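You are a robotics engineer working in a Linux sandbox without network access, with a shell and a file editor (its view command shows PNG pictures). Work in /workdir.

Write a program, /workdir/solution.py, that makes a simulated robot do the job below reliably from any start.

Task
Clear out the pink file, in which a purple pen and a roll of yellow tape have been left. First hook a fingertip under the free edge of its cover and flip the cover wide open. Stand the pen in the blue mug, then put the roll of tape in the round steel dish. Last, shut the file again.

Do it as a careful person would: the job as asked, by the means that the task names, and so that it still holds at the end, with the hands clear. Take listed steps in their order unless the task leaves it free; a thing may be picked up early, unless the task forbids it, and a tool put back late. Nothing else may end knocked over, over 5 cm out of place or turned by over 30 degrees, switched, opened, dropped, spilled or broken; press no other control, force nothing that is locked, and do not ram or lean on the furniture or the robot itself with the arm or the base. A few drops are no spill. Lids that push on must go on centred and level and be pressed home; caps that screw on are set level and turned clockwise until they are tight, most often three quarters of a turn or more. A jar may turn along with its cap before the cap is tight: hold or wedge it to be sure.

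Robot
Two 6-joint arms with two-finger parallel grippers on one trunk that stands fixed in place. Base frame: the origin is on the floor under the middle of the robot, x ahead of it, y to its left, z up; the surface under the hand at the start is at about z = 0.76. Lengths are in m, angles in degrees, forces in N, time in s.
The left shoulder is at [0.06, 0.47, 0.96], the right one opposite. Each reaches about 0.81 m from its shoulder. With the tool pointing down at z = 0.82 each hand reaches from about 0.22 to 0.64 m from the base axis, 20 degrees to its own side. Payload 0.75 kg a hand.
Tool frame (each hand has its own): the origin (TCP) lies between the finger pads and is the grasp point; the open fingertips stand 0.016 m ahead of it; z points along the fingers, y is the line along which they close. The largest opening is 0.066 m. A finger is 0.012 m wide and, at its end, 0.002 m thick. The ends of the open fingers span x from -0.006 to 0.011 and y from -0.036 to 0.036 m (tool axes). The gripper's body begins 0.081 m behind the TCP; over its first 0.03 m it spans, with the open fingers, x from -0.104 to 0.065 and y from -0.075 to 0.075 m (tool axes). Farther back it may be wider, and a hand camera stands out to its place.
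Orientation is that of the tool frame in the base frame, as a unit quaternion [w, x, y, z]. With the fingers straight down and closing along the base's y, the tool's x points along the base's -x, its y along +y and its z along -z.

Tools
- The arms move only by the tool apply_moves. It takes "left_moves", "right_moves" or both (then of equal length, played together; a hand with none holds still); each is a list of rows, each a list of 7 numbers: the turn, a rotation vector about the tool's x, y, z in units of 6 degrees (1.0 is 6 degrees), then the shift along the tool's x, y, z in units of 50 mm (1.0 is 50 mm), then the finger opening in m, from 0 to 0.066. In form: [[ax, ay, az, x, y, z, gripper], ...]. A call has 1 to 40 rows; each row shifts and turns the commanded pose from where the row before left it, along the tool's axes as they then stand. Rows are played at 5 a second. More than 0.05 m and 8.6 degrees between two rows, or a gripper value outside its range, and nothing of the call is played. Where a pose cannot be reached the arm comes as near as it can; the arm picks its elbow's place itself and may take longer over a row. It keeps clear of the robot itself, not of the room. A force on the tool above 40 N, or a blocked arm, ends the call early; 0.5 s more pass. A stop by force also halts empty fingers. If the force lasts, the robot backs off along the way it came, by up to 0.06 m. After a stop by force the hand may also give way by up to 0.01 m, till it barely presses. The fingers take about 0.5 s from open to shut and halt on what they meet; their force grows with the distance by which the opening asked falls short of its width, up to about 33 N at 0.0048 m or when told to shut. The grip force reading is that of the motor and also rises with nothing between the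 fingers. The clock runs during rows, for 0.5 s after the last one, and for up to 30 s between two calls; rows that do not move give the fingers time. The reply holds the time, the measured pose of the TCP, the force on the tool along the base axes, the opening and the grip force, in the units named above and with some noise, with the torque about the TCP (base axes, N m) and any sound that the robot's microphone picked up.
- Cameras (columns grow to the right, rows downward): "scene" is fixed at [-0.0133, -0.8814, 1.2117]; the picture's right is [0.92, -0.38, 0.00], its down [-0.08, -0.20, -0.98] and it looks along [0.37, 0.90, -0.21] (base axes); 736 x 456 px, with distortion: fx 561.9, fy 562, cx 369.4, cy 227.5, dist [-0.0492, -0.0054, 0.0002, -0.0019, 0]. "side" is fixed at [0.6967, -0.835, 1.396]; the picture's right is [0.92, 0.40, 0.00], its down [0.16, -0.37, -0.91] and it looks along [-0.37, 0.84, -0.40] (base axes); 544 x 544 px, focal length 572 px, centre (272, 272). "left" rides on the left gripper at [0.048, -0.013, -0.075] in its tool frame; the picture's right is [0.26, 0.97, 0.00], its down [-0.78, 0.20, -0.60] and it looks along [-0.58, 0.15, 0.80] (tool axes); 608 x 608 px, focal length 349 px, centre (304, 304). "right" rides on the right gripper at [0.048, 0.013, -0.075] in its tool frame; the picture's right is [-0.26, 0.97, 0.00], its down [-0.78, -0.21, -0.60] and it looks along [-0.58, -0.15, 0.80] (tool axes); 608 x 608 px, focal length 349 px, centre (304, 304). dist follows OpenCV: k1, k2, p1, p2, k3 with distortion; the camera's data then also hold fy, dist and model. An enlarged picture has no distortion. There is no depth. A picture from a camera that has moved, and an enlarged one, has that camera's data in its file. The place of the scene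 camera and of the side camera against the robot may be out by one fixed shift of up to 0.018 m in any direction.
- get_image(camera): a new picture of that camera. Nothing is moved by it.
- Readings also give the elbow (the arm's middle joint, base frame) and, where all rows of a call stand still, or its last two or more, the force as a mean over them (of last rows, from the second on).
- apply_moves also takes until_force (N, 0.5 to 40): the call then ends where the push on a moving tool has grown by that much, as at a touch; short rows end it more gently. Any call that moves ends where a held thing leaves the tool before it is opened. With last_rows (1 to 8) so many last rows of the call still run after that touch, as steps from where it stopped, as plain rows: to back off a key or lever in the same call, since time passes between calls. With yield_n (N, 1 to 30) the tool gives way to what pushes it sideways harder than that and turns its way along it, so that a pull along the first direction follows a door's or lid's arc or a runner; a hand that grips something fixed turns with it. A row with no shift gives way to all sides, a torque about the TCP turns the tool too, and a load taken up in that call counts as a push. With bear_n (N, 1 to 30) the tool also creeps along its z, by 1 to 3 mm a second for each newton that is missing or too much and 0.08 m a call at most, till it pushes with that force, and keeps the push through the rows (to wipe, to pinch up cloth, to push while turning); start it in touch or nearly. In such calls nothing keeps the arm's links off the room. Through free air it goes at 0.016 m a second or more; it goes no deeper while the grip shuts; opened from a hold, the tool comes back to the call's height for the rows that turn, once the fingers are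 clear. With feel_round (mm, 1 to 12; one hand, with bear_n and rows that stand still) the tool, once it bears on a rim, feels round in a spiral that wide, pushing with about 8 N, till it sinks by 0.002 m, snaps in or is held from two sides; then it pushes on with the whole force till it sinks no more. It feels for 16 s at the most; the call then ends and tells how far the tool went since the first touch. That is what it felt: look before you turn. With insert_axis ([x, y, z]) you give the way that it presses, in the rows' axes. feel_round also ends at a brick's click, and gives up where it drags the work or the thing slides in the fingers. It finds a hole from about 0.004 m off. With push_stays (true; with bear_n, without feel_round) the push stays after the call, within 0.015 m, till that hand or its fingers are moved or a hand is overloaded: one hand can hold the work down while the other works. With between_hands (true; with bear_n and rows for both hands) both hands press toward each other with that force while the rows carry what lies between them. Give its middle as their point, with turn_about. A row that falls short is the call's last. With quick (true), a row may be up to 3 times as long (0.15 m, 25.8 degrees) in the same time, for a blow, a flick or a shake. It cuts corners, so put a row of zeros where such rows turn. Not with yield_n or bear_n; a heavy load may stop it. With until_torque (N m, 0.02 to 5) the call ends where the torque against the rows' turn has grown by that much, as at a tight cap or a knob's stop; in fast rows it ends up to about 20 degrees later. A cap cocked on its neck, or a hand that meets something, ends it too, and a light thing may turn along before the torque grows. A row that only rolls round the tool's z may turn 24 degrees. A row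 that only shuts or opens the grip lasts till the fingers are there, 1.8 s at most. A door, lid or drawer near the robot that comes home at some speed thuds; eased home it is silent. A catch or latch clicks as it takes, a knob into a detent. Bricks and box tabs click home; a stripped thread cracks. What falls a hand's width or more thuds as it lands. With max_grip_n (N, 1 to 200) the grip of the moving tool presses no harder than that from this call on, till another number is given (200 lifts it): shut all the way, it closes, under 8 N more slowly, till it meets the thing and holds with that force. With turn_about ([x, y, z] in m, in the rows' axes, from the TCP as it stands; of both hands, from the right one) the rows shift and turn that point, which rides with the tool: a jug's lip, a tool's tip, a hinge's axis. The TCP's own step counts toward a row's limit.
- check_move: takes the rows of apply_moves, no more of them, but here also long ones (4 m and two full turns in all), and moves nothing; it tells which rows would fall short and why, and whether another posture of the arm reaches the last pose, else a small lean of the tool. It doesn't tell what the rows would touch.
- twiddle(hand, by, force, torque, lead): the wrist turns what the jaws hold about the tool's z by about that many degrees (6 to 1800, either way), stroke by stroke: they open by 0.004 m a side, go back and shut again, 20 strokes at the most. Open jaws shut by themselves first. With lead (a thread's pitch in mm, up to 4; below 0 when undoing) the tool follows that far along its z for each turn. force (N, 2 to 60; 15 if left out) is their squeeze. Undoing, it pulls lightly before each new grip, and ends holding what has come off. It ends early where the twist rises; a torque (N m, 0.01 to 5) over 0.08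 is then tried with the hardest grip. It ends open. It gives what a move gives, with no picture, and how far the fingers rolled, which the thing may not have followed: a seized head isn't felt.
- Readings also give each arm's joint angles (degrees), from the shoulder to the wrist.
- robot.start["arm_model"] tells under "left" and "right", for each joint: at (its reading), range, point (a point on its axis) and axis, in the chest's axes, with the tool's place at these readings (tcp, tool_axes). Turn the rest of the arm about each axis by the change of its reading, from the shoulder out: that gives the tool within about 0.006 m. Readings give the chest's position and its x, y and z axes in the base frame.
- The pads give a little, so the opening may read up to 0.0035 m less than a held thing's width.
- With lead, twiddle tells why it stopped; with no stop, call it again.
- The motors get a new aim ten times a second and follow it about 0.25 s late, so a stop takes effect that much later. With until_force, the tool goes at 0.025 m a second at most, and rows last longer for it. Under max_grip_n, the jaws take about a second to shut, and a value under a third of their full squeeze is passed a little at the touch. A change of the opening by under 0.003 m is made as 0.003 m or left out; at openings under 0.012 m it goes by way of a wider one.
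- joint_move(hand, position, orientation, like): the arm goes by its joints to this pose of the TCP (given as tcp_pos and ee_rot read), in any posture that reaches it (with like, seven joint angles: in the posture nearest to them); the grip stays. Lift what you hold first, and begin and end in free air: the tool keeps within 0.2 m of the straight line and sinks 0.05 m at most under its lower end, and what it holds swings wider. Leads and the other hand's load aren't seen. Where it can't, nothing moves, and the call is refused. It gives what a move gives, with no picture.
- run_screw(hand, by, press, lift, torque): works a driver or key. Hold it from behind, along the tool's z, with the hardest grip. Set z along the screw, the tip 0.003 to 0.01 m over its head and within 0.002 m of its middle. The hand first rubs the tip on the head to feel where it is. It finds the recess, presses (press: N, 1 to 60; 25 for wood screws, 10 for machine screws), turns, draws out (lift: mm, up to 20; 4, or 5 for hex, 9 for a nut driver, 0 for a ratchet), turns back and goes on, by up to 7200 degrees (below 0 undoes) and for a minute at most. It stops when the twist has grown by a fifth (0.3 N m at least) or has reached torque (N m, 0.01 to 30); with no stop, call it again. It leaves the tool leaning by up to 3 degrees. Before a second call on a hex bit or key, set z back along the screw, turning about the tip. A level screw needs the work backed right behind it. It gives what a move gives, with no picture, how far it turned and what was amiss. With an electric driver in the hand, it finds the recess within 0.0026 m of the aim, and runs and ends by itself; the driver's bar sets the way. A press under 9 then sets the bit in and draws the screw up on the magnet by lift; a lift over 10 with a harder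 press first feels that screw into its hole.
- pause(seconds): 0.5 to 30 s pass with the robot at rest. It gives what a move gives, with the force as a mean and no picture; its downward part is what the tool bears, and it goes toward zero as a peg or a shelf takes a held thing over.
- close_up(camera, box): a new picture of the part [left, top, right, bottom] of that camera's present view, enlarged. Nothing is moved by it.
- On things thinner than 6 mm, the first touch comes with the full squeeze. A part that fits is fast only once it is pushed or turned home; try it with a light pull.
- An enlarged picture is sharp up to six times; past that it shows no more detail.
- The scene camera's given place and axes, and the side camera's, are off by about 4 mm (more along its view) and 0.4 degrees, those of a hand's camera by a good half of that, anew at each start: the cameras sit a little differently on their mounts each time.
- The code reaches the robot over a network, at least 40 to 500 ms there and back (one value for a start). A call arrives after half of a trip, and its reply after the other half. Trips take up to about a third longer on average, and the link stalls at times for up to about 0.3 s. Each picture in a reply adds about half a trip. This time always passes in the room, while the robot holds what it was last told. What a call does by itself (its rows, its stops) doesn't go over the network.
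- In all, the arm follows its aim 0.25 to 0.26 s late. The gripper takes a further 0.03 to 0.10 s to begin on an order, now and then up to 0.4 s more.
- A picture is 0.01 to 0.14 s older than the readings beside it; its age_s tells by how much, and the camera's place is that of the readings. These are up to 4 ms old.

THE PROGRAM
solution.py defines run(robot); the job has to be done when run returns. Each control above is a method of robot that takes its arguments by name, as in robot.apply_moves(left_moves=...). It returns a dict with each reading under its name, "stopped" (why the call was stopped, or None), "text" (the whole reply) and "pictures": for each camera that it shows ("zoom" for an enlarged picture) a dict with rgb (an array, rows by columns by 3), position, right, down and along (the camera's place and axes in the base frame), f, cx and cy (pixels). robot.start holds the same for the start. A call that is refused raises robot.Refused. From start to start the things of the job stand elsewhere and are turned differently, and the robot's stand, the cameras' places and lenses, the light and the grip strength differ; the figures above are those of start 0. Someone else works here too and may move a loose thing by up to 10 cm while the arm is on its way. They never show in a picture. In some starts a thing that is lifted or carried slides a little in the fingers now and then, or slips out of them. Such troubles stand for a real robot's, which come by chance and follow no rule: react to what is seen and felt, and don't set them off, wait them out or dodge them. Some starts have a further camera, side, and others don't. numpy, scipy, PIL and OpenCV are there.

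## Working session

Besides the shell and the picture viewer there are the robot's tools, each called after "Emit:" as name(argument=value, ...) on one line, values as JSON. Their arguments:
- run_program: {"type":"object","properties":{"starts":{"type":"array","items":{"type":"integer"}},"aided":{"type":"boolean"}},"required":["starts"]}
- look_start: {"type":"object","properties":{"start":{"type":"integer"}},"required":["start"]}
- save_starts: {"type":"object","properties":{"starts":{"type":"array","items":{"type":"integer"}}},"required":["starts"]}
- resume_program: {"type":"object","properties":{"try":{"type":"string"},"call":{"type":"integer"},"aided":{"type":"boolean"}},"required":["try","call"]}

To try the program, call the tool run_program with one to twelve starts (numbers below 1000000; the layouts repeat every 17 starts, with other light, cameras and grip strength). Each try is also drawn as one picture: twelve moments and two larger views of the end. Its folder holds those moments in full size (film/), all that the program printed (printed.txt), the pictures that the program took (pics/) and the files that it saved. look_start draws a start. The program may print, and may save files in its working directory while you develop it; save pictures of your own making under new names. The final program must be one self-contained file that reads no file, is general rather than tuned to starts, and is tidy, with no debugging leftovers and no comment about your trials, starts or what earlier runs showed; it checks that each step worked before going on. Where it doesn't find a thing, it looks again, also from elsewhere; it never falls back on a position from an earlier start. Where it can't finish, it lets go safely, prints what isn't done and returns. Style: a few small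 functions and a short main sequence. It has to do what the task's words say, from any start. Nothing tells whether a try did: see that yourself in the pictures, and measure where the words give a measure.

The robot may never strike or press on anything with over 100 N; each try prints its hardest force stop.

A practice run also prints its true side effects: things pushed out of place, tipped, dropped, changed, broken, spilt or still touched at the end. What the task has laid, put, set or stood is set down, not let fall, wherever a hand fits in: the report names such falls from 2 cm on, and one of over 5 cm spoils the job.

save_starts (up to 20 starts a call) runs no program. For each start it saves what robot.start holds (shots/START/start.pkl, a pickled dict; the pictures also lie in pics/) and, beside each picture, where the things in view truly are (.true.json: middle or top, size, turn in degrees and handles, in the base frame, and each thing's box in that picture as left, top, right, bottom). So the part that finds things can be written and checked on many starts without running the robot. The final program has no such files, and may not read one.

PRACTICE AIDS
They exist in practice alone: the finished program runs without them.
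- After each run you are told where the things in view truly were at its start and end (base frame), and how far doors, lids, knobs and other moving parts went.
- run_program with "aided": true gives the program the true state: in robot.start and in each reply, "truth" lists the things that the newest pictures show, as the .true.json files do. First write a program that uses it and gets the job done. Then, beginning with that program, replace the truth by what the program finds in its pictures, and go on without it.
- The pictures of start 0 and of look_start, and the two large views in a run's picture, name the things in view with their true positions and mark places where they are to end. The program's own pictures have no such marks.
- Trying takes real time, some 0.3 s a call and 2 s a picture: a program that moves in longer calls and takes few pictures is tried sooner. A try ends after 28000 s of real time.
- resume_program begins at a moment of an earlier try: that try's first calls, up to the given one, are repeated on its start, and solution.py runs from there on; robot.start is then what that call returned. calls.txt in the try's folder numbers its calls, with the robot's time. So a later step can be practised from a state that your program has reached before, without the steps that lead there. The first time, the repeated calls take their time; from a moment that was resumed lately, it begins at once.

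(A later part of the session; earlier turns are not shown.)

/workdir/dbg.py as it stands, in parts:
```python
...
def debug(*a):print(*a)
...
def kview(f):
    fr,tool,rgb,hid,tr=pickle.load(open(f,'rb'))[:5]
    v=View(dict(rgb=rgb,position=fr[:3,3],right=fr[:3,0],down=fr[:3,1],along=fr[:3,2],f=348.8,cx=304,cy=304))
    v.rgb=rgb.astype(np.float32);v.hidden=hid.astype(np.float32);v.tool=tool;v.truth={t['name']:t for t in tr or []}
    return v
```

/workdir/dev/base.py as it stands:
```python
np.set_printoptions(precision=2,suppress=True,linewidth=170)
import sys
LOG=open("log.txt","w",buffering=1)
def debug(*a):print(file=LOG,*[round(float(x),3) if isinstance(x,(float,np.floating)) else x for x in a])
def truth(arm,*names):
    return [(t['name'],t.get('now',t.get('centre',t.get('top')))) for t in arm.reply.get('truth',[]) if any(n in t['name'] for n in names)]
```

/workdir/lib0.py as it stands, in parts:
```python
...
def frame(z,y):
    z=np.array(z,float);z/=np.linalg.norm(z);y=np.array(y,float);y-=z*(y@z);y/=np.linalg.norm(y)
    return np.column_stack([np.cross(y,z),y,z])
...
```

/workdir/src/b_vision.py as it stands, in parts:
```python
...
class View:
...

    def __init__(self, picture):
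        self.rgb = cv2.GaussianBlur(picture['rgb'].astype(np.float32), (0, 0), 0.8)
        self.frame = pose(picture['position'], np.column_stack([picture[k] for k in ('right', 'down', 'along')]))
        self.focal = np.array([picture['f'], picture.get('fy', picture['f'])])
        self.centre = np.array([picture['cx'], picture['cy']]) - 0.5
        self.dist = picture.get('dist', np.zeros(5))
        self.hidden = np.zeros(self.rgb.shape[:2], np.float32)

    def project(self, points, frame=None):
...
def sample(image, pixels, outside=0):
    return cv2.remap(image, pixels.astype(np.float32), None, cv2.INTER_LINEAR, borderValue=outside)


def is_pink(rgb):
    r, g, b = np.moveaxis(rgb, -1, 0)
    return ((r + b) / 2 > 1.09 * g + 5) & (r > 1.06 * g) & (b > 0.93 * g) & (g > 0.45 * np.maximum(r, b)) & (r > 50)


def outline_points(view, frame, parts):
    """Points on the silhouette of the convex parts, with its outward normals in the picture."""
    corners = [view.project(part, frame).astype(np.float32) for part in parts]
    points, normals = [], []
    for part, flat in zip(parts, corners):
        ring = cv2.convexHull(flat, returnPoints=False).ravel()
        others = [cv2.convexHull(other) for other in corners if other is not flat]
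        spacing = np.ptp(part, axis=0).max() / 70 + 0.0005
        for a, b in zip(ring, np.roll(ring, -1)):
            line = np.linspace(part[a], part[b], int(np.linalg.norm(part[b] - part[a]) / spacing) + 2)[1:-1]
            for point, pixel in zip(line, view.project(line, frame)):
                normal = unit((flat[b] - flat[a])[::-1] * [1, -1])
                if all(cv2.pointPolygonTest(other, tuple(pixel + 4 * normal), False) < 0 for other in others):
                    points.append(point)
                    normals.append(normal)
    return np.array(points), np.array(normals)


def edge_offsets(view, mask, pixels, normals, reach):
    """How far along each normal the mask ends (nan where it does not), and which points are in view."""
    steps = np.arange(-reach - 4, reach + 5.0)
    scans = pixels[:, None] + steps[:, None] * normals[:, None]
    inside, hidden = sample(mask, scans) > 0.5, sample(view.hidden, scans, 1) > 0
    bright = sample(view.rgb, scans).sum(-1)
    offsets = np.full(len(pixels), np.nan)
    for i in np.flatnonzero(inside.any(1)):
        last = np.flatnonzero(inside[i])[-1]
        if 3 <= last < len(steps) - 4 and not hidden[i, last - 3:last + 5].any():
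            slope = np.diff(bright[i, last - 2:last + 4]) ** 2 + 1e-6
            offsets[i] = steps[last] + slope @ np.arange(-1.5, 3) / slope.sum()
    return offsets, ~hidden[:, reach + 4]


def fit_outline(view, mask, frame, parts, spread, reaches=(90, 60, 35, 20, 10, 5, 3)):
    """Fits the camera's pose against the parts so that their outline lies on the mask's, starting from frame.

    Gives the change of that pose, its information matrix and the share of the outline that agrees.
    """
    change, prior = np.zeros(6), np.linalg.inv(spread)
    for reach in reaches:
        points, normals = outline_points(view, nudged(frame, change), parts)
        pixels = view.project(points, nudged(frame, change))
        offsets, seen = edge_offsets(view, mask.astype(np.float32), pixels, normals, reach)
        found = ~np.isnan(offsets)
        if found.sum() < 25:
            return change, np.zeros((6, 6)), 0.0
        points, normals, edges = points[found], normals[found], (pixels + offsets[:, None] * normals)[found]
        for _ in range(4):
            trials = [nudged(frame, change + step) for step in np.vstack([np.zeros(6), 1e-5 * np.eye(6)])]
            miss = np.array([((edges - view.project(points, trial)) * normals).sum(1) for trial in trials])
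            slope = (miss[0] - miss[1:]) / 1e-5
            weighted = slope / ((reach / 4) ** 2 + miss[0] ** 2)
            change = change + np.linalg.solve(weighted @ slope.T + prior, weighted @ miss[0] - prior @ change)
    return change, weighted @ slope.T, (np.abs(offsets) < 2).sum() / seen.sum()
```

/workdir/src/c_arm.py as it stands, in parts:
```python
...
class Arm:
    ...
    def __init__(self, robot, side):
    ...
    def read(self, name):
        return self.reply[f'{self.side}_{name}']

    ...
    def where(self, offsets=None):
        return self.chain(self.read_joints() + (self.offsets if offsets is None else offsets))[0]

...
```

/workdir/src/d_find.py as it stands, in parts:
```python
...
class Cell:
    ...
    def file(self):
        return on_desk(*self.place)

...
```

View /workdir/v/a.png

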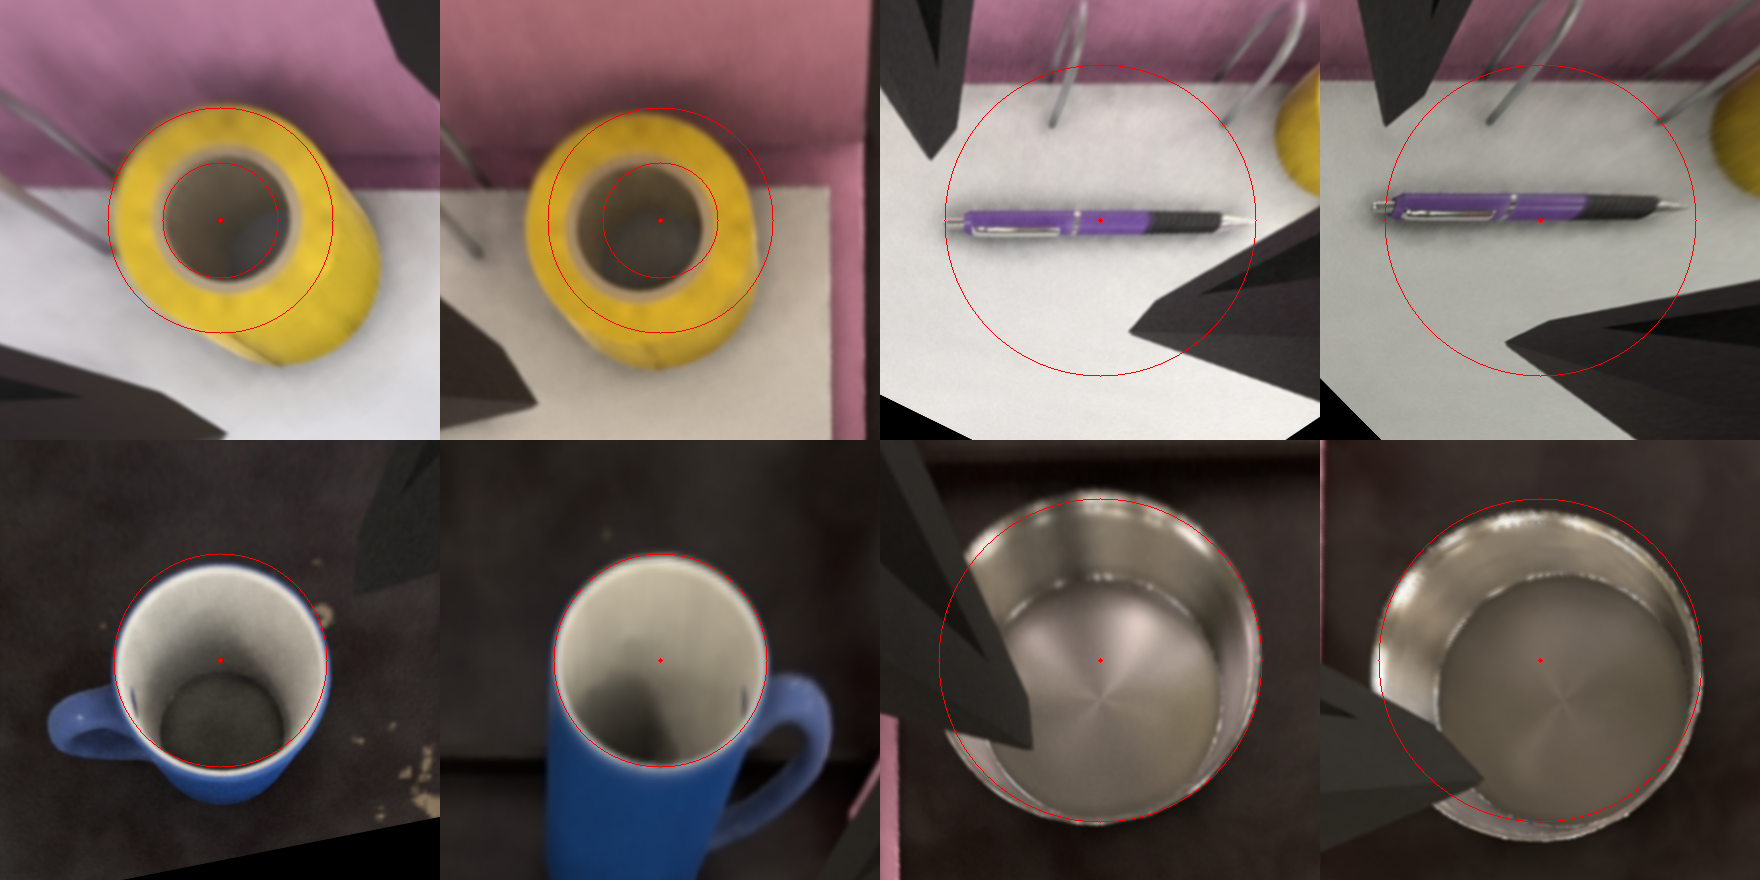

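```bash
cd /workdir && cat > src/a_geom.py <<'EOF'
"""Open the pink file, stand the pen in the mug, put the tape in the dish and shut the file."""
import itertools

import cv2
import numpy as np
from scipy.spatial.transform import Rotation

UP = np.array([0.0, 0.0, 1.0])
DESK, STAND_TOP, STAND_EDGE = 0.76, 0.833, 0.18
OPEN = 0.066

# The file's frame lies on the desk under its middle: x toward the spine, y along the hinge.
HALF_X, HALF_Y, BOARD, PAPER = 0.115, 0.16, 0.0025, 0.016
HINGE = np.array([0.11375, 0.0, 0.07625])
COVER = 0.2345
SHUT, WIDE = -14.5, 170.0

# Sizes of the things; rims and floors are heights over the desk.
PEN_LENGTH, PEN_RADIUS, PEN_HOLD = 0.142, 0.005, 0.107
TAPE_HEIGHT, TAPE_CORE, TAPE_WALL = 0.019, 0.0195, 0.024
MUG_RADIUS, MUG_RIM, MUG_FLOOR = 0.0375, 0.095, 0.007
DISH_RADIUS, DISH_RIM, DISH_FLOOR = 0.075, 0.042, 0.014


class Failed(Exception):
    """A step did not work."""


# ---------------------------------------------------------------- geometry

def pose(position=(0, 0, 0), turn=(0, 0, 0)):
    """A 4 x 4 pose from a position and a rotation matrix or rotation vector."""
    matrix = np.eye(4)
    matrix[:3, :3] = turn if np.ndim(turn) == 2 else cv2.Rodrigues(np.array(turn, float))[0]
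    matrix[:3, 3] = position
    return matrix


def on_desk(x, y, yaw=0.0):
    return pose([x, y, DESK], [0, 0, yaw])


def carry(frame, points):
    return np.asarray(points) @ frame[:3, :3].T + frame[:3, 3]


def unit(vector):
    return vector / np.linalg.norm(vector, axis=-1, keepdims=True)


def apart(a, b):
    """The level distance between points."""
    return np.linalg.norm((np.asarray(a) - b)[..., :2], axis=-1)


def gap(start, goal):
    """The turn and the shift from one pose to another, in base axes."""
    return np.r_[Rotation.from_matrix(goal[:3, :3] @ start[:3, :3].T).as_rotvec(), goal[:3, 3] - start[:3, 3]]


def nudged(frame, change):
    """The pose turned about its own origin and shifted, both in base axes."""
    return pose(frame[:3, 3] + change[3:], pose(turn=change[:3])[:3, :3] @ frame[:3, :3])


def raised(frame, height):
    return pose(height * UP) @ frame


def bearing(vector):
    return np.degrees(np.arctan2(vector[1], vector[0]))


def aim(heading, tilt=90):
    """The direction that leans from straight down by tilt toward heading (degrees)."""
    heading, tilt = np.radians([heading, tilt])
    return np.array([np.cos(heading) * np.sin(tilt), np.sin(heading) * np.sin(tilt), -np.cos(tilt)])


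def pointing(place, along, across, point=(0, 0, 0)):
    """The pose with its z along, its y nearest to across and its own point at place."""
    x = unit(np.cross(across, along))
    axes = np.column_stack([x, np.cross(along, x), along])
    return pose(place - axes @ point, axes)


def box(*ranges):
    return np.array(list(itertools.product(*ranges)), float)


def finger(width, side, length=0.066):
    """Corners of one finger in the tool frame, from its tip back."""
    cuts = [([-0.0013 - 0.343 * back, 0.0091 + 0.208 * back], [0.091 * back, 0.0001 + 0.41 * back], 0.016 - back)
            for back in (0, length)]
    return np.vstack([box(xs, side * (width / 2 + np.array(ys)), [z]) for xs, ys, z in cuts])


def hand_points(width):
    """Points on the hand, all but its fingertips, in the tool frame."""
    return np.vstack([finger(width, side, length)[4:] for side in (-1, 1) for length in (0.03, 0.045, 0.06)]
                     + [box([-0.025, 0.025], np.linspace(-0.075, 0.075, 7), [-0.081]),
                        box([0.065], [-0.026, 0.026], [-0.073, -0.098]),
                        box([-0.1], [-0.022, 0.022], [-0.092, -0.12])])


def cover_frame(angle):
    """The cover in the file's frame: it runs from the hinge along -x, its outside faces +z."""
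    return pose(HINGE, [0, np.radians(angle), 0])


def file_parts(angle):
    """The file as convex parts, in its own frame."""
    sides = [-HALF_Y, HALF_Y]
    parts = [box([-HALF_X, HALF_X], sides, [0, BOARD]), box([HALF_X - BOARD, HALF_X], sides, [0, 0.075]),
             carry(cover_frame(angle), box([-COVER, 0], sides, [-BOARD / 2, BOARD / 2]))]
    return [np.vstack(parts)] if angle < 0 else parts
EOF
python3 - <<'EOF'
s=open('/workdir/src/b_vision.py').read()
s=s.replace('''    def __init__(self, picture):
        self.rgb = cv2.GaussianBlur(picture['rgb'].astype(np.float32), (0, 0), 0.8)''','''    def __init__(self, picture, gain=1.0):
        self.rgb = cv2.GaussianBlur((picture['rgb'] * gain).astype(np.float32), (0, 0), 0.8)''')
s=s.replace("return cv2.remap(image, pixels","return cv2.remap(image.astype(np.float32), pixels").replace("edge_offsets(view, mask.astype(np.float32),","edge_offsets(view, mask,")
s=s.replace('''def outline_points''','''def is_purple(rgb):
    r, g, b = np.moveaxis(rgb, -1, 0)
    return (r > 1.07 * g) & (b > 1.22 * g + 3) & (b > 1.03 * r)


def is_yellow(rgb):
    r, g, b = np.moveaxis(rgb, -1, 0)
    return (g > 1.7 * b + 10) & (r > g) & (r < 1.6 * g)


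def is_blue(rgb):
    r, g, b = np.moveaxis(rgb, -1, 0)
    return (b > 1.35 * g + 5) & (r < 0.9 * g)


def outline_points''')
open('/workdir/src/b_vision.py','w').write(s)
EOF
cat > src/c_find.py <<'EOF'


# ---------------------------------------------------------------- finding things

PITCH = 0.001
GRID = np.stack(np.meshgrid(np.arange(0.16, 0.72, PITCH), np.arange(-0.85, 0.85, PITCH), [0], indexing='ij'), -1)[:, :, 0]


def top_view(view, image, height):
    """The image laid onto the level plane at this height; nan where the camera does not see that plane."""
    return sample(np.where(view.hidden > 0, np.nan, image), view.project(GRID + height * UP), np.nan)


def find_ring(view, image, height, radius, allowed=True):
    """The middle of the level circle along which the image falls off outward, or None."""
    flat = cv2.GaussianBlur(top_view(view, image, height), (7, 7), 1.5)
    slopes = np.array(np.gradient(flat))
    seen = np.isfinite(slopes).all(0)
    slopes = np.where(seen, slopes / np.sqrt((slopes ** 2).sum(0) + 0.04 ** 2), 0)
    size = int(radius / PITCH) + 4
    spokes = np.mgrid[-size:size + 1, -size:size + 1] * PITCH
    ring = np.exp(-((np.hypot(*spokes) - radius) / 0.0015) ** 2)
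    ring /= ring.sum()

    def around(values, kernel):
        return cv2.filter2D(values.astype(np.float32), -1, kernel, borderType=cv2.BORDER_CONSTANT)

    scores = -sum(around(slope, ring * spoke / radius) for slope, spoke in zip(slopes, spokes))
    scores = allowed * scores / np.maximum(around(seen, ring), 0.55)
    best = np.unravel_index(scores.argmax(), scores.shape)
    debug('ring', radius, GRID[best] * 1000, scores[best], around(seen, ring)[best])
    return GRID[best] + height * UP if scores[best] > 0.5 else None


def paleness(view):
    return np.log(view.rgb.min(-1) + 25)


def find_mug(view):
    """The middle of the mug's rim."""
    blue = top_view(view, is_blue(view.rgb), DESK + MUG_RIM) > 0.5
    return find_ring(view, paleness(view), DESK + MUG_RIM, MUG_RADIUS, cv2.blur(np.float32(blue), (120, 120)) > 0.005)


def find_dish(view):
    """The middle of the dish's rim."""
    return find_ring(view, paleness(view), DESK + DISH_RIM, DISH_RADIUS)


def find_tape(view, ground):
    """The tape's pose, under its middle, if it lies flat at this height."""
    top = find_ring(view, ~is_yellow(view.rgb), ground + TAPE_HEIGHT, TAPE_CORE)
    return None if top is None else pose(top - TAPE_HEIGHT * UP)


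def find_pen(view, ground):
    """The pen's pose, under its middle and with x toward its point, if it lies flat at this height."""
    height = ground + PEN_RADIUS
    purple = np.uint8(top_view(view, is_purple(view.rgb), height) > 0.5)
    _, labels, stats, _ = cv2.connectedComponentsWithStats(cv2.dilate(purple, np.ones((9, 9))))
    for label in 1 + np.argsort(-stats[1:, cv2.CC_STAT_AREA])[:3]:
        points = GRID[(labels == label) & (purple > 0)]
        if len(points) < 150:
            continue
        corners = cv2.boxPoints(cv2.minAreaRect(np.float32(points[:, :2] * 1000))) / 1000
        short, long = sorted(np.diff(corners[:3], axis=0), key=np.linalg.norm)
        debug('pen', np.linalg.norm(short) * 1000, np.linalg.norm(long) * 1000, len(points))
        if np.linalg.norm(short) < 0.018 and 0.072 < np.linalg.norm(long) < 0.096:
            ways = [pose([*corners.mean(0), height], np.radians(bearing(long) + turn) * UP) for turn in (0, 180)]
            return max(ways, key=lambda way: stands_out(view, way)) @ pose([0.02, 0, -PEN_RADIUS])
    return None


def stands_out(view, barrel):
    """How much the strip beyond this end of the pen's barrel differs from its flanks: the grip lies there."""
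    strips = carry(barrel, box([0], [-0.012, 0, 0.012], [0])[:, None] + box(np.arange(0.055, 0.088, 0.002), [0], [0]))
    left, middle, right = sample(np.where(view.hidden > 0, np.nan, paleness(view)), view.project(strips), np.nan)
    return np.nan_to_num(np.minimum(abs(middle - left), abs(middle - right)), nan=0.1).mean()


def find_file(view, angle):
    """The place (x, y, yaw) on the whole desk at which the cover best matches the pink, or None."""
    across = np.linspace(-0.15, 0.15, 9)
    inside = box(np.linspace(-0.225, -0.01, 7), across, [0])
    outside = np.vstack([box(np.linspace(-COVER, 0, 9), [-0.19, 0.19], [0]), box([-COVER - 0.025, 0.025], across, [0])])
    points = carry(cover_frame(angle), np.vstack([inside, outside]))
    places = box(np.arange(0.25, 0.55, 0.012), np.arange(-0.4, 0.45, 0.015), np.radians(np.arange(-30, 31, 10)))
    turned = {yaw: carry(on_desk(0, 0, yaw), points) for yaw in np.unique(places[:, 2])}
    pixels = view.project(np.array([turned[yaw] + [x, y, 0] for x, y, yaw in places]))
    hits = sample(is_pink(view.rgb) * (1 - view.hidden), pixels)
    scores = hits[:, :len(inside)].mean(1) - hits[:, len(inside):].mean(1)
    return places[scores.argmax()] if scores.max() > 0.3 else None
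EOF
git mv 2>/dev/null; mv src/c_arm.py src/d_arm.py; mv src/d_find.py dev/old_cell.py
cat > t19.py <<'EOF'
from dbg import *
np.set_printoptions(precision=1)
for s in(1,2,5,9,13):
  for h in('right','left'):
    p=np.median(kview(f'runs/011_start{s}/{h}P.pkl').rgb[200:260,250:350].reshape(-1,3),0);g=np.array([1.355,1,1.15])/(p/p[1])
    for k in range(4):
        v=kview(f'runs/011_start{s}/{h}{k}.pkl');v.rgb=(v.rgb*g).astype(np.float32);out=[]
        log=[]
        import dbg;dbg.debug=lambda *a:log.append([round(float(x),2) for x in a[1:] if np.ndim(x)==0][-3:])
        t0=time.time()
        for name,f in(('mug blue',find_mug),('parts dish',find_dish),('insulating tape',lambda v:find_tape(v,0.776)),('pen',lambda v:find_pen(v,0.776))):
            log.clear();r=f(v);t=v.truth.get(name)
            if r is None:out.append(f'{name[:3]} - {log}');continue
            p=r if r.ndim==1 else r[:3,3]
            e=(p-t.get('centre',t.get('top')))[:2]*1000 if t else p*1000
            out.append(f'{name[:3].upper()} {e} {log}'+(f' {bearing(r[:3,0]):.0f}' if name=='pen' else ''))
        print(s,h[0],k,' | '.join(out),round(time.time()-t0,1))
EOF
python3 t19.py
```

```text
1 r 0 mug - [[0.04, -0.0, 0.0]] | par - [[0.07, 0.36, 0.49]] | INS [ 0. -2.] [[0.02, 0.97, 1.0]] | PEN [392. 173. 776.] [[10.0, 84.0, 718.0]] -90 1.1
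1 r 1 mug - [[0.04, -0.0, 0.0]] | par - [[0.07, 0.34, 0.35]] | INS [ 0. -2.] [[0.02, 0.97, 1.0]] | pen - [] 0.9
1 r 2 mug - [[0.04, -0.0, 0.0]] | PAR [ 0. -3.] [[0.07, 0.93, 0.81]] | INS [ 0. -2.] [[0.02, 0.96, 1.0]] | pen - [] 0.9
1 r 3 mug - [[0.04, -0.0, 0.0]] | PAR [ 0. -2.] [[0.07, 0.7, 0.4]] | INS [ 0. -2.] [[0.02, 0.96, 0.72]] | pen - [] 0.9
1 l 0 mug - [[0.04, 0.3, 0.72]] | par - [[0.07, 0.3, 0.88]] | INS [ 1. -2.] [[0.02, 0.96, 0.58]] | PEN [392. 169. 776.] [[10.0, 84.0, 717.0]] -90 1.1
1 l 1 mug - [[0.04, -0.0, 0.0]] | par - [[0.07, 0.46, 0.55]] | INS [-2.  0.] [[0.02, 0.95, 0.68]] | PEN [-1.5 -1. ] [[11.0, 86.0, 765.0]] -90 0.9
1 l 2 MUG [-5. -1.] [[0.04, 0.71, 1.0]] | par - [[0.07, 0.37, 0.57]] | ins - [[0.02, 0.12, 0.67]] | pen - [[10.0, 52.0, 376.0]] 0.9
1 l 3 MUG [-5. -1.] [[0.04, 0.72, 1.0]] | par - [[0.07, 0.32, 0.46]] | ins - [[0.02, 0.1, 0.23]] | pen - [] 0.9
2 r 0 mug - [[0.04, -0.0, 0.0]] | PAR [2. 6.] [[0.07, 0.68, 0.39]] | INS [-2.  7.] [[0.02, 0.97, 1.0]] | pen - [[10.0, 42.0, 318.0]] 0.8
2 r 1 mug - [[0.04, -0.0, 0.0]] | par - [[0.07, 0.36, 0.2]] | INS [-2.  6.] [[0.02, 0.96, 1.0]] | pen - [] 0.8
2 r 2 mug - [[0.04, -0.0, -0.0]] | PAR [1. 2.] [[0.07, 0.92, 0.73]] | ins - [[0.02, -0.0, -0.0]] | pen - [] 0.7
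2 r 3 mug - [[0.04, -0.0, 0.0]] | PAR [1. 2.] [[0.07, 0.91, 0.74]] | ins - [[0.02, -0.0, -0.0]] | pen - [] 0.8
2 l 0 mug - [[0.04, -0.0, 0.0]] | par - [[0.07, 0.41, 0.53]] | INS [0. 0.] [[0.02, 0.91, 1.0]] | PEN [ 391. -128.  776.] [[10.0, 86.0, 739.0]] -90 0.8
2 l 1 mug - [[0.04, 0.0, 0.0]] | par - [[0.07, 0.48, 0.31]] | ins - [[0.02, 0.38, 1.0]] | PEN [6. 3.] [[12.0, 90.0, 808.0]] -90 0.8
2 l 2 MUG [0. 1.] [[0.04, 0.62, 0.81]] | par - [[0.07, 0.37, 0.38]] | ins - [[0.02, 0.12, 0.79]] | pen - [[9.41, 68.87, 436.0]] 0.9
2 l 3 MUG [-1.  2.] [[0.04, 0.71, 0.8]] | par - [[0.07, 0.38, 0.67]] | ins - [[0.02, -0.0, 0.0]] | pen - [[8.74, 36.74, 208.0]] 0.8
5 r 0 mug - [[0.04, -0.0, 0.0]] | par - [[0.07, 0.34, 0.66]] | INS [-3. -3.] [[0.02, 0.97, 1.0]] | pen - [[10.0, 42.0, 360.0]] 0.8
5 r 1 mug - [[0.04, -0.0, 0.0]] | par - [[0.07, 0.27, 0.32]] | INS [-4. -4.] [[0.02, 0.97, 1.0]] | pen - [] 0.8
5 r 2 mug - [[0.04, 0.0, -0.0]] | PAR [-3. -5.] [[0.07, 0.94, 1.0]] | ins - [[0.02, -0.0, 0.0]] | pen - [] 0.8
5 r 3 mug - [[0.04, -0.0, -0.0]] | PAR [-2. -5.] [[0.07, 0.94, 0.92]] | ins - [[0.02, -0.0, -0.0]] | pen - [] 0.9
5 l 0 mug - [[0.04, 0.36, 0.61]] | PAR [-1. -3.] [[0.07, 0.7, 0.54]] | INS [-2. -5.] [[0.02, 0.95, 1.0]] | PEN [ 391. -133.  776.] [[10.0, 86.0, 727.0]] -90 0.9
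5 l 1 mug - [[0.04, 0.0, 0.0]] | par - [[0.07, 0.36, 0.5]] | INS [-2. -7.] [[0.02, 0.78, 1.0]] | PEN [ 0.5 -8.5] [[11.0, 89.0, 802.0]] -90 0.8
5 l 2 MUG [ 7. -2.] [[0.04, 0.66, 0.64]] | par - [[0.07, 0.38, 0.69]] | ins - [[0.02, 0.17, 0.45]] | pen - [] 0.8
5 l 3 MUG [ 6. -2.] [[0.04, 0.74, 0.47]] | par - [[0.07, 0.41, 0.5]] | ins - [[0.02, -0.0, 0.0]] | pen - [] 0.8
9 r 0 MUG [0. 5.] [[0.04, 0.87, 0.78]] | PAR [157. 726.] [[0.07, 0.52, 0.56]] | INS [-7.  2.] [[0.02, 0.97, 1.0]] | PEN [387.  127.5 776. ] [[10.11, 85.14, 724.0]] -91 0.9
9 r 1 mug - [[0.04, -0.0, 0.0]] | par - [[0.07, 0.37, 0.4]] | INS [-7.  1.] [[0.02, 0.97, 1.0]] | pen - [] 0.8
9 r 2 mug - [[0.04, -0.0, -0.0]] | PAR [-7.  1.] [[0.07, 0.93, 0.78]] | INS [-6.  2.] [[0.02, 0.96, 0.76]] | pen - [] 0.9
9 r 3 mug - [[0.04, -0.0, 0.0]] | PAR [-8.  0.] [[0.07, 0.94, 0.8]] | INS [-5.  1.] [[0.02, 0.89, 0.51]] | pen - [] 0.9
9 l 0 MUG [-41. -46.] [[0.04, 0.5, 0.6]] | par - [[0.07, 0.42, 0.51]] | INS [-6.  0.] [[0.02, 0.95, 0.71]] | PEN [387.1 121.5 776. ] [[10.54, 85.04, 737.0]] -91 0.8
9 l 1 mug - [[0.04, 0.0, -0.0]] | par - [[0.07, 0.48, 0.58]] | INS [-5. -1.] [[0.02, 0.92, 0.84]] | PEN [-2.6 -1. ] [[11.14, 85.96, 763.0]] -91 0.9
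9 l 2 MUG [-3.  0.] [[0.04, 0.63, 1.0]] | par - [[0.07, 0.34, 0.34]] | ins - [[0.02, -0.0, 0.0]] | pen - [] 0.8
9 l 3 MUG [-3.  0.] [[0.04, 0.59, 1.0]] | par - [[0.07, 0.31, 0.28]] | ins - [[0.02, -0.0, 0.0]] | pen - [] 0.8
13 r 0 mug - [[0.04, -0.0, 0.0]] | par - [[0.07, 0.41, 0.6]] | INS [1. 1.] [[0.02, 0.97, 1.0]] | PEN [391. 176. 776.] [[10.0, 84.0, 681.0]] -90 0.9
13 r 1 mug - [[0.04, -0.0, 0.0]] | par - [[0.07, 0.34, 0.34]] | INS [2. 1.] [[0.02, 0.96, 1.0]] | pen - [] 0.8
13 r 2 mug - [[0.04, -0.0, 0.0]] | PAR [4. 0.] [[0.07, 0.94, 1.0]] | INS [1. 1.] [[0.02, 0.96, 1.0]] | pen - [] 0.8
13 r 3 mug - [[0.04, -0.0, 0.0]] | PAR [4. 0.] [[0.07, 0.92, 0.83]] | INS [2. 1.] [[0.02, 0.96, 0.72]] | pen - [] 0.8
13 l 0 mug - [[0.04, 0.41, 0.61]] | par - [[0.07, 0.3, 0.88]] | INS [5. 1.] [[0.02, 0.94, 0.54]] | PEN [392.5 171.5 776. ] [[11.0, 85.0, 744.0]] -90 0.8
13 l 1 mug - [[0.04, -0.0, 0.0]] | par - [[0.07, 0.49, 0.52]] | INS [3. 1.] [[0.02, 0.95, 0.63]] | PEN [2.3 0. ] [[11.08, 86.08, 778.0]] -89 0.8
13 l 2 MUG [-4.  3.] [[0.04, 0.59, 0.79]] | par - [[0.07, 0.34, 0.47]] | ins - [[0.02, 0.07, 0.73]] | pen - [[11.0, 60.0, 449.0]] 0.8
13 l 3 MUG [-4.  4.] [[0.04, 0.65, 0.68]] | par - [[0.07, 0.37, 0.76]] | ins - [[0.02, 0.09, 0.36]] | pen - [] 0.8
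```

```bash
cd /workdir; ls; ls src dev; cat build.py; cat src/a_geom.py
```

```text
build.py
dbg.py
dev
dev1.py
dev2.py
lib0.py
mk.py
model.py
mont.py
pics
runs
shots
solution.py
src
start0
summ.py
t1.py
t10.py
t11.py
t12.py
t13.py
t14.py
t15.py
t16.py
t17.py
t18.py
t19.py
t2.py
t3.py
t4.py
t5.py
t6.py
t7.py
t8.py
t9.py
tk.py
trk.py
v
dev:
base.py
d3.py
old_cell.py

src:
a_geom.py
b_vision.py
c_find.py
d_arm.py
import sys,glob,re
src=''.join(open(f).read() for f in sorted(glob.glob('/workdir/src/*.py')))
if len(sys.argv)>1:
    src+='\n\n'+open('/workdir/dev/base.py').read()+''.join('\n'+open(f).read() for f in sys.argv[1:] if f!='-')
else:
    src=re.sub(r'^ *debug\(.*\n','',src,flags=re.M)
open('/workdir/solution.py','w').write(src)
"""Open the pink file, stand the pen in the mug, put the tape in the dish and shut the file."""
import itertools

import cv2
import numpy as np
from scipy.spatial.transform import Rotation

UP = np.array([0.0, 0.0, 1.0])
DESK, STAND_TOP, STAND_EDGE = 0.76, 0.833, 0.18
OPEN = 0.066

# The file's frame lies on the desk under its middle: x toward the spine, y along the hinge.
HALF_X, HALF_Y, BOARD, PAPER = 0.115, 0.16, 0.0025, 0.016
HINGE = np.array([0.11375, 0.0, 0.07625])
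COVER = 0.2345
SHUT, WIDE = -14.5, 170.0

# Sizes of the things; rims and floors are heights over the desk.
PEN_LENGTH, PEN_RADIUS, PEN_HOLD = 0.142, 0.005, 0.107
TAPE_HEIGHT, TAPE_CORE, TAPE_WALL = 0.019, 0.0195, 0.024
MUG_RADIUS, MUG_RIM, MUG_FLOOR = 0.0375, 0.095, 0.007
DISH_RADIUS, DISH_RIM, DISH_FLOOR = 0.075, 0.042, 0.014


class Failed(Exception):
    """A step did not work."""


# ---------------------------------------------------------------- geometry

def pose(position=(0, 0, 0), turn=(0, 0, 0)):
    """A 4 x 4 pose from a position and a rotation matrix or rotation vector."""
    matrix = np.eye(4)
    matrix[:3, :3] = turn if np.ndim(turn) == 2 else cv2.Rodrigues(np.array(turn, float))[0]
    matrix[:3, 3] = position
    return matrix


def on_desk(x, y, yaw=0.0):
    return pose([x, y, DESK], [0, 0, yaw])


def carry(frame, points):
    return np.asarray(points) @ frame[:3, :3].T + frame[:3, 3]


def unit(vector):
    return vector / np.linalg.norm(vector, axis=-1, keepdims=True)


def apart(a, b):
    """The level distance between points."""
    return np.linalg.norm((np.asarray(a) - b)[..., :2], axis=-1)


def gap(start, goal):
    """The turn and the shift from one pose to another, in base axes."""
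    return np.r_[Rotation.from_matrix(goal[:3, :3] @ start[:3, :3].T).as_rotvec(), goal[:3, 3] - start[:3, 3]]


def nudged(frame, change):
    """The pose turned about its own origin and shifted, both in base axes."""
    return pose(frame[:3, 3] + change[3:], pose(turn=change[:3])[:3, :3] @ frame[:3, :3])


def raised(frame, height):
    return pose(height * UP) @ frame


def bearing(vector):
    return np.degrees(np.arctan2(vector[1], vector[0]))


def aim(heading, tilt=90):
    """The direction that leans from straight down by tilt toward heading (degrees)."""
    heading, tilt = np.radians([heading, tilt])
    return np.array([np.cos(heading) * np.sin(tilt), np.sin(heading) * np.sin(tilt), -np.cos(tilt)])


def pointing(place, along, across, point=(0, 0, 0)):
    """The pose with its z along, its y nearest to across and its own point at place."""
    x = unit(np.cross(across, along))
    axes = np.column_stack([x, np.cross(along, x), along])
    return pose(place - axes @ point, axes)


def box(*ranges):
    return np.array(list(itertools.product(*ranges)), float)


def finger(width, side, length=0.066):
    """Corners of one finger in the tool frame, from its tip back."""
    cuts = [([-0.0013 - 0.343 * back, 0.0091 + 0.208 * back], [0.091 * back, 0.0001 + 0.41 * back], 0.016 - back)
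            for back in (0, length)]
    return np.vstack([box(xs, side * (width / 2 + np.array(ys)), [z]) for xs, ys, z in cuts])


def hand_points(width):
    """Points on the hand, all but its fingertips, in the tool frame."""
    return np.vstack([finger(width, side, length)[4:] for side in (-1, 1) for length in (0.03, 0.045, 0.06)]
                     + [box([-0.025, 0.025], np.linspace(-0.075, 0.075, 7), [-0.081]),
                        box([0.065], [-0.026, 0.026], [-0.073, -0.098]),
                        box([-0.1], [-0.022, 0.022], [-0.092, -0.12])])


def cover_frame(angle):
    """The cover in the file's frame: it runs from the hinge along -x, its outside faces +z."""
    return pose(HINGE, [0, np.radians(angle), 0])


def file_parts(angle):
    """The file as convex parts, in its own frame."""
    sides = [-HALF_Y, HALF_Y]
    parts = [box([-HALF_X, HALF_X], sides, [0, BOARD]), box([HALF_X - BOARD, HALF_X], sides, [0, 0.075]),
             carry(cover_frame(angle), box([-COVER, 0], sides, [-BOARD / 2, BOARD / 2]))]
    return [np.vstack(parts)] if angle < 0 else parts
```

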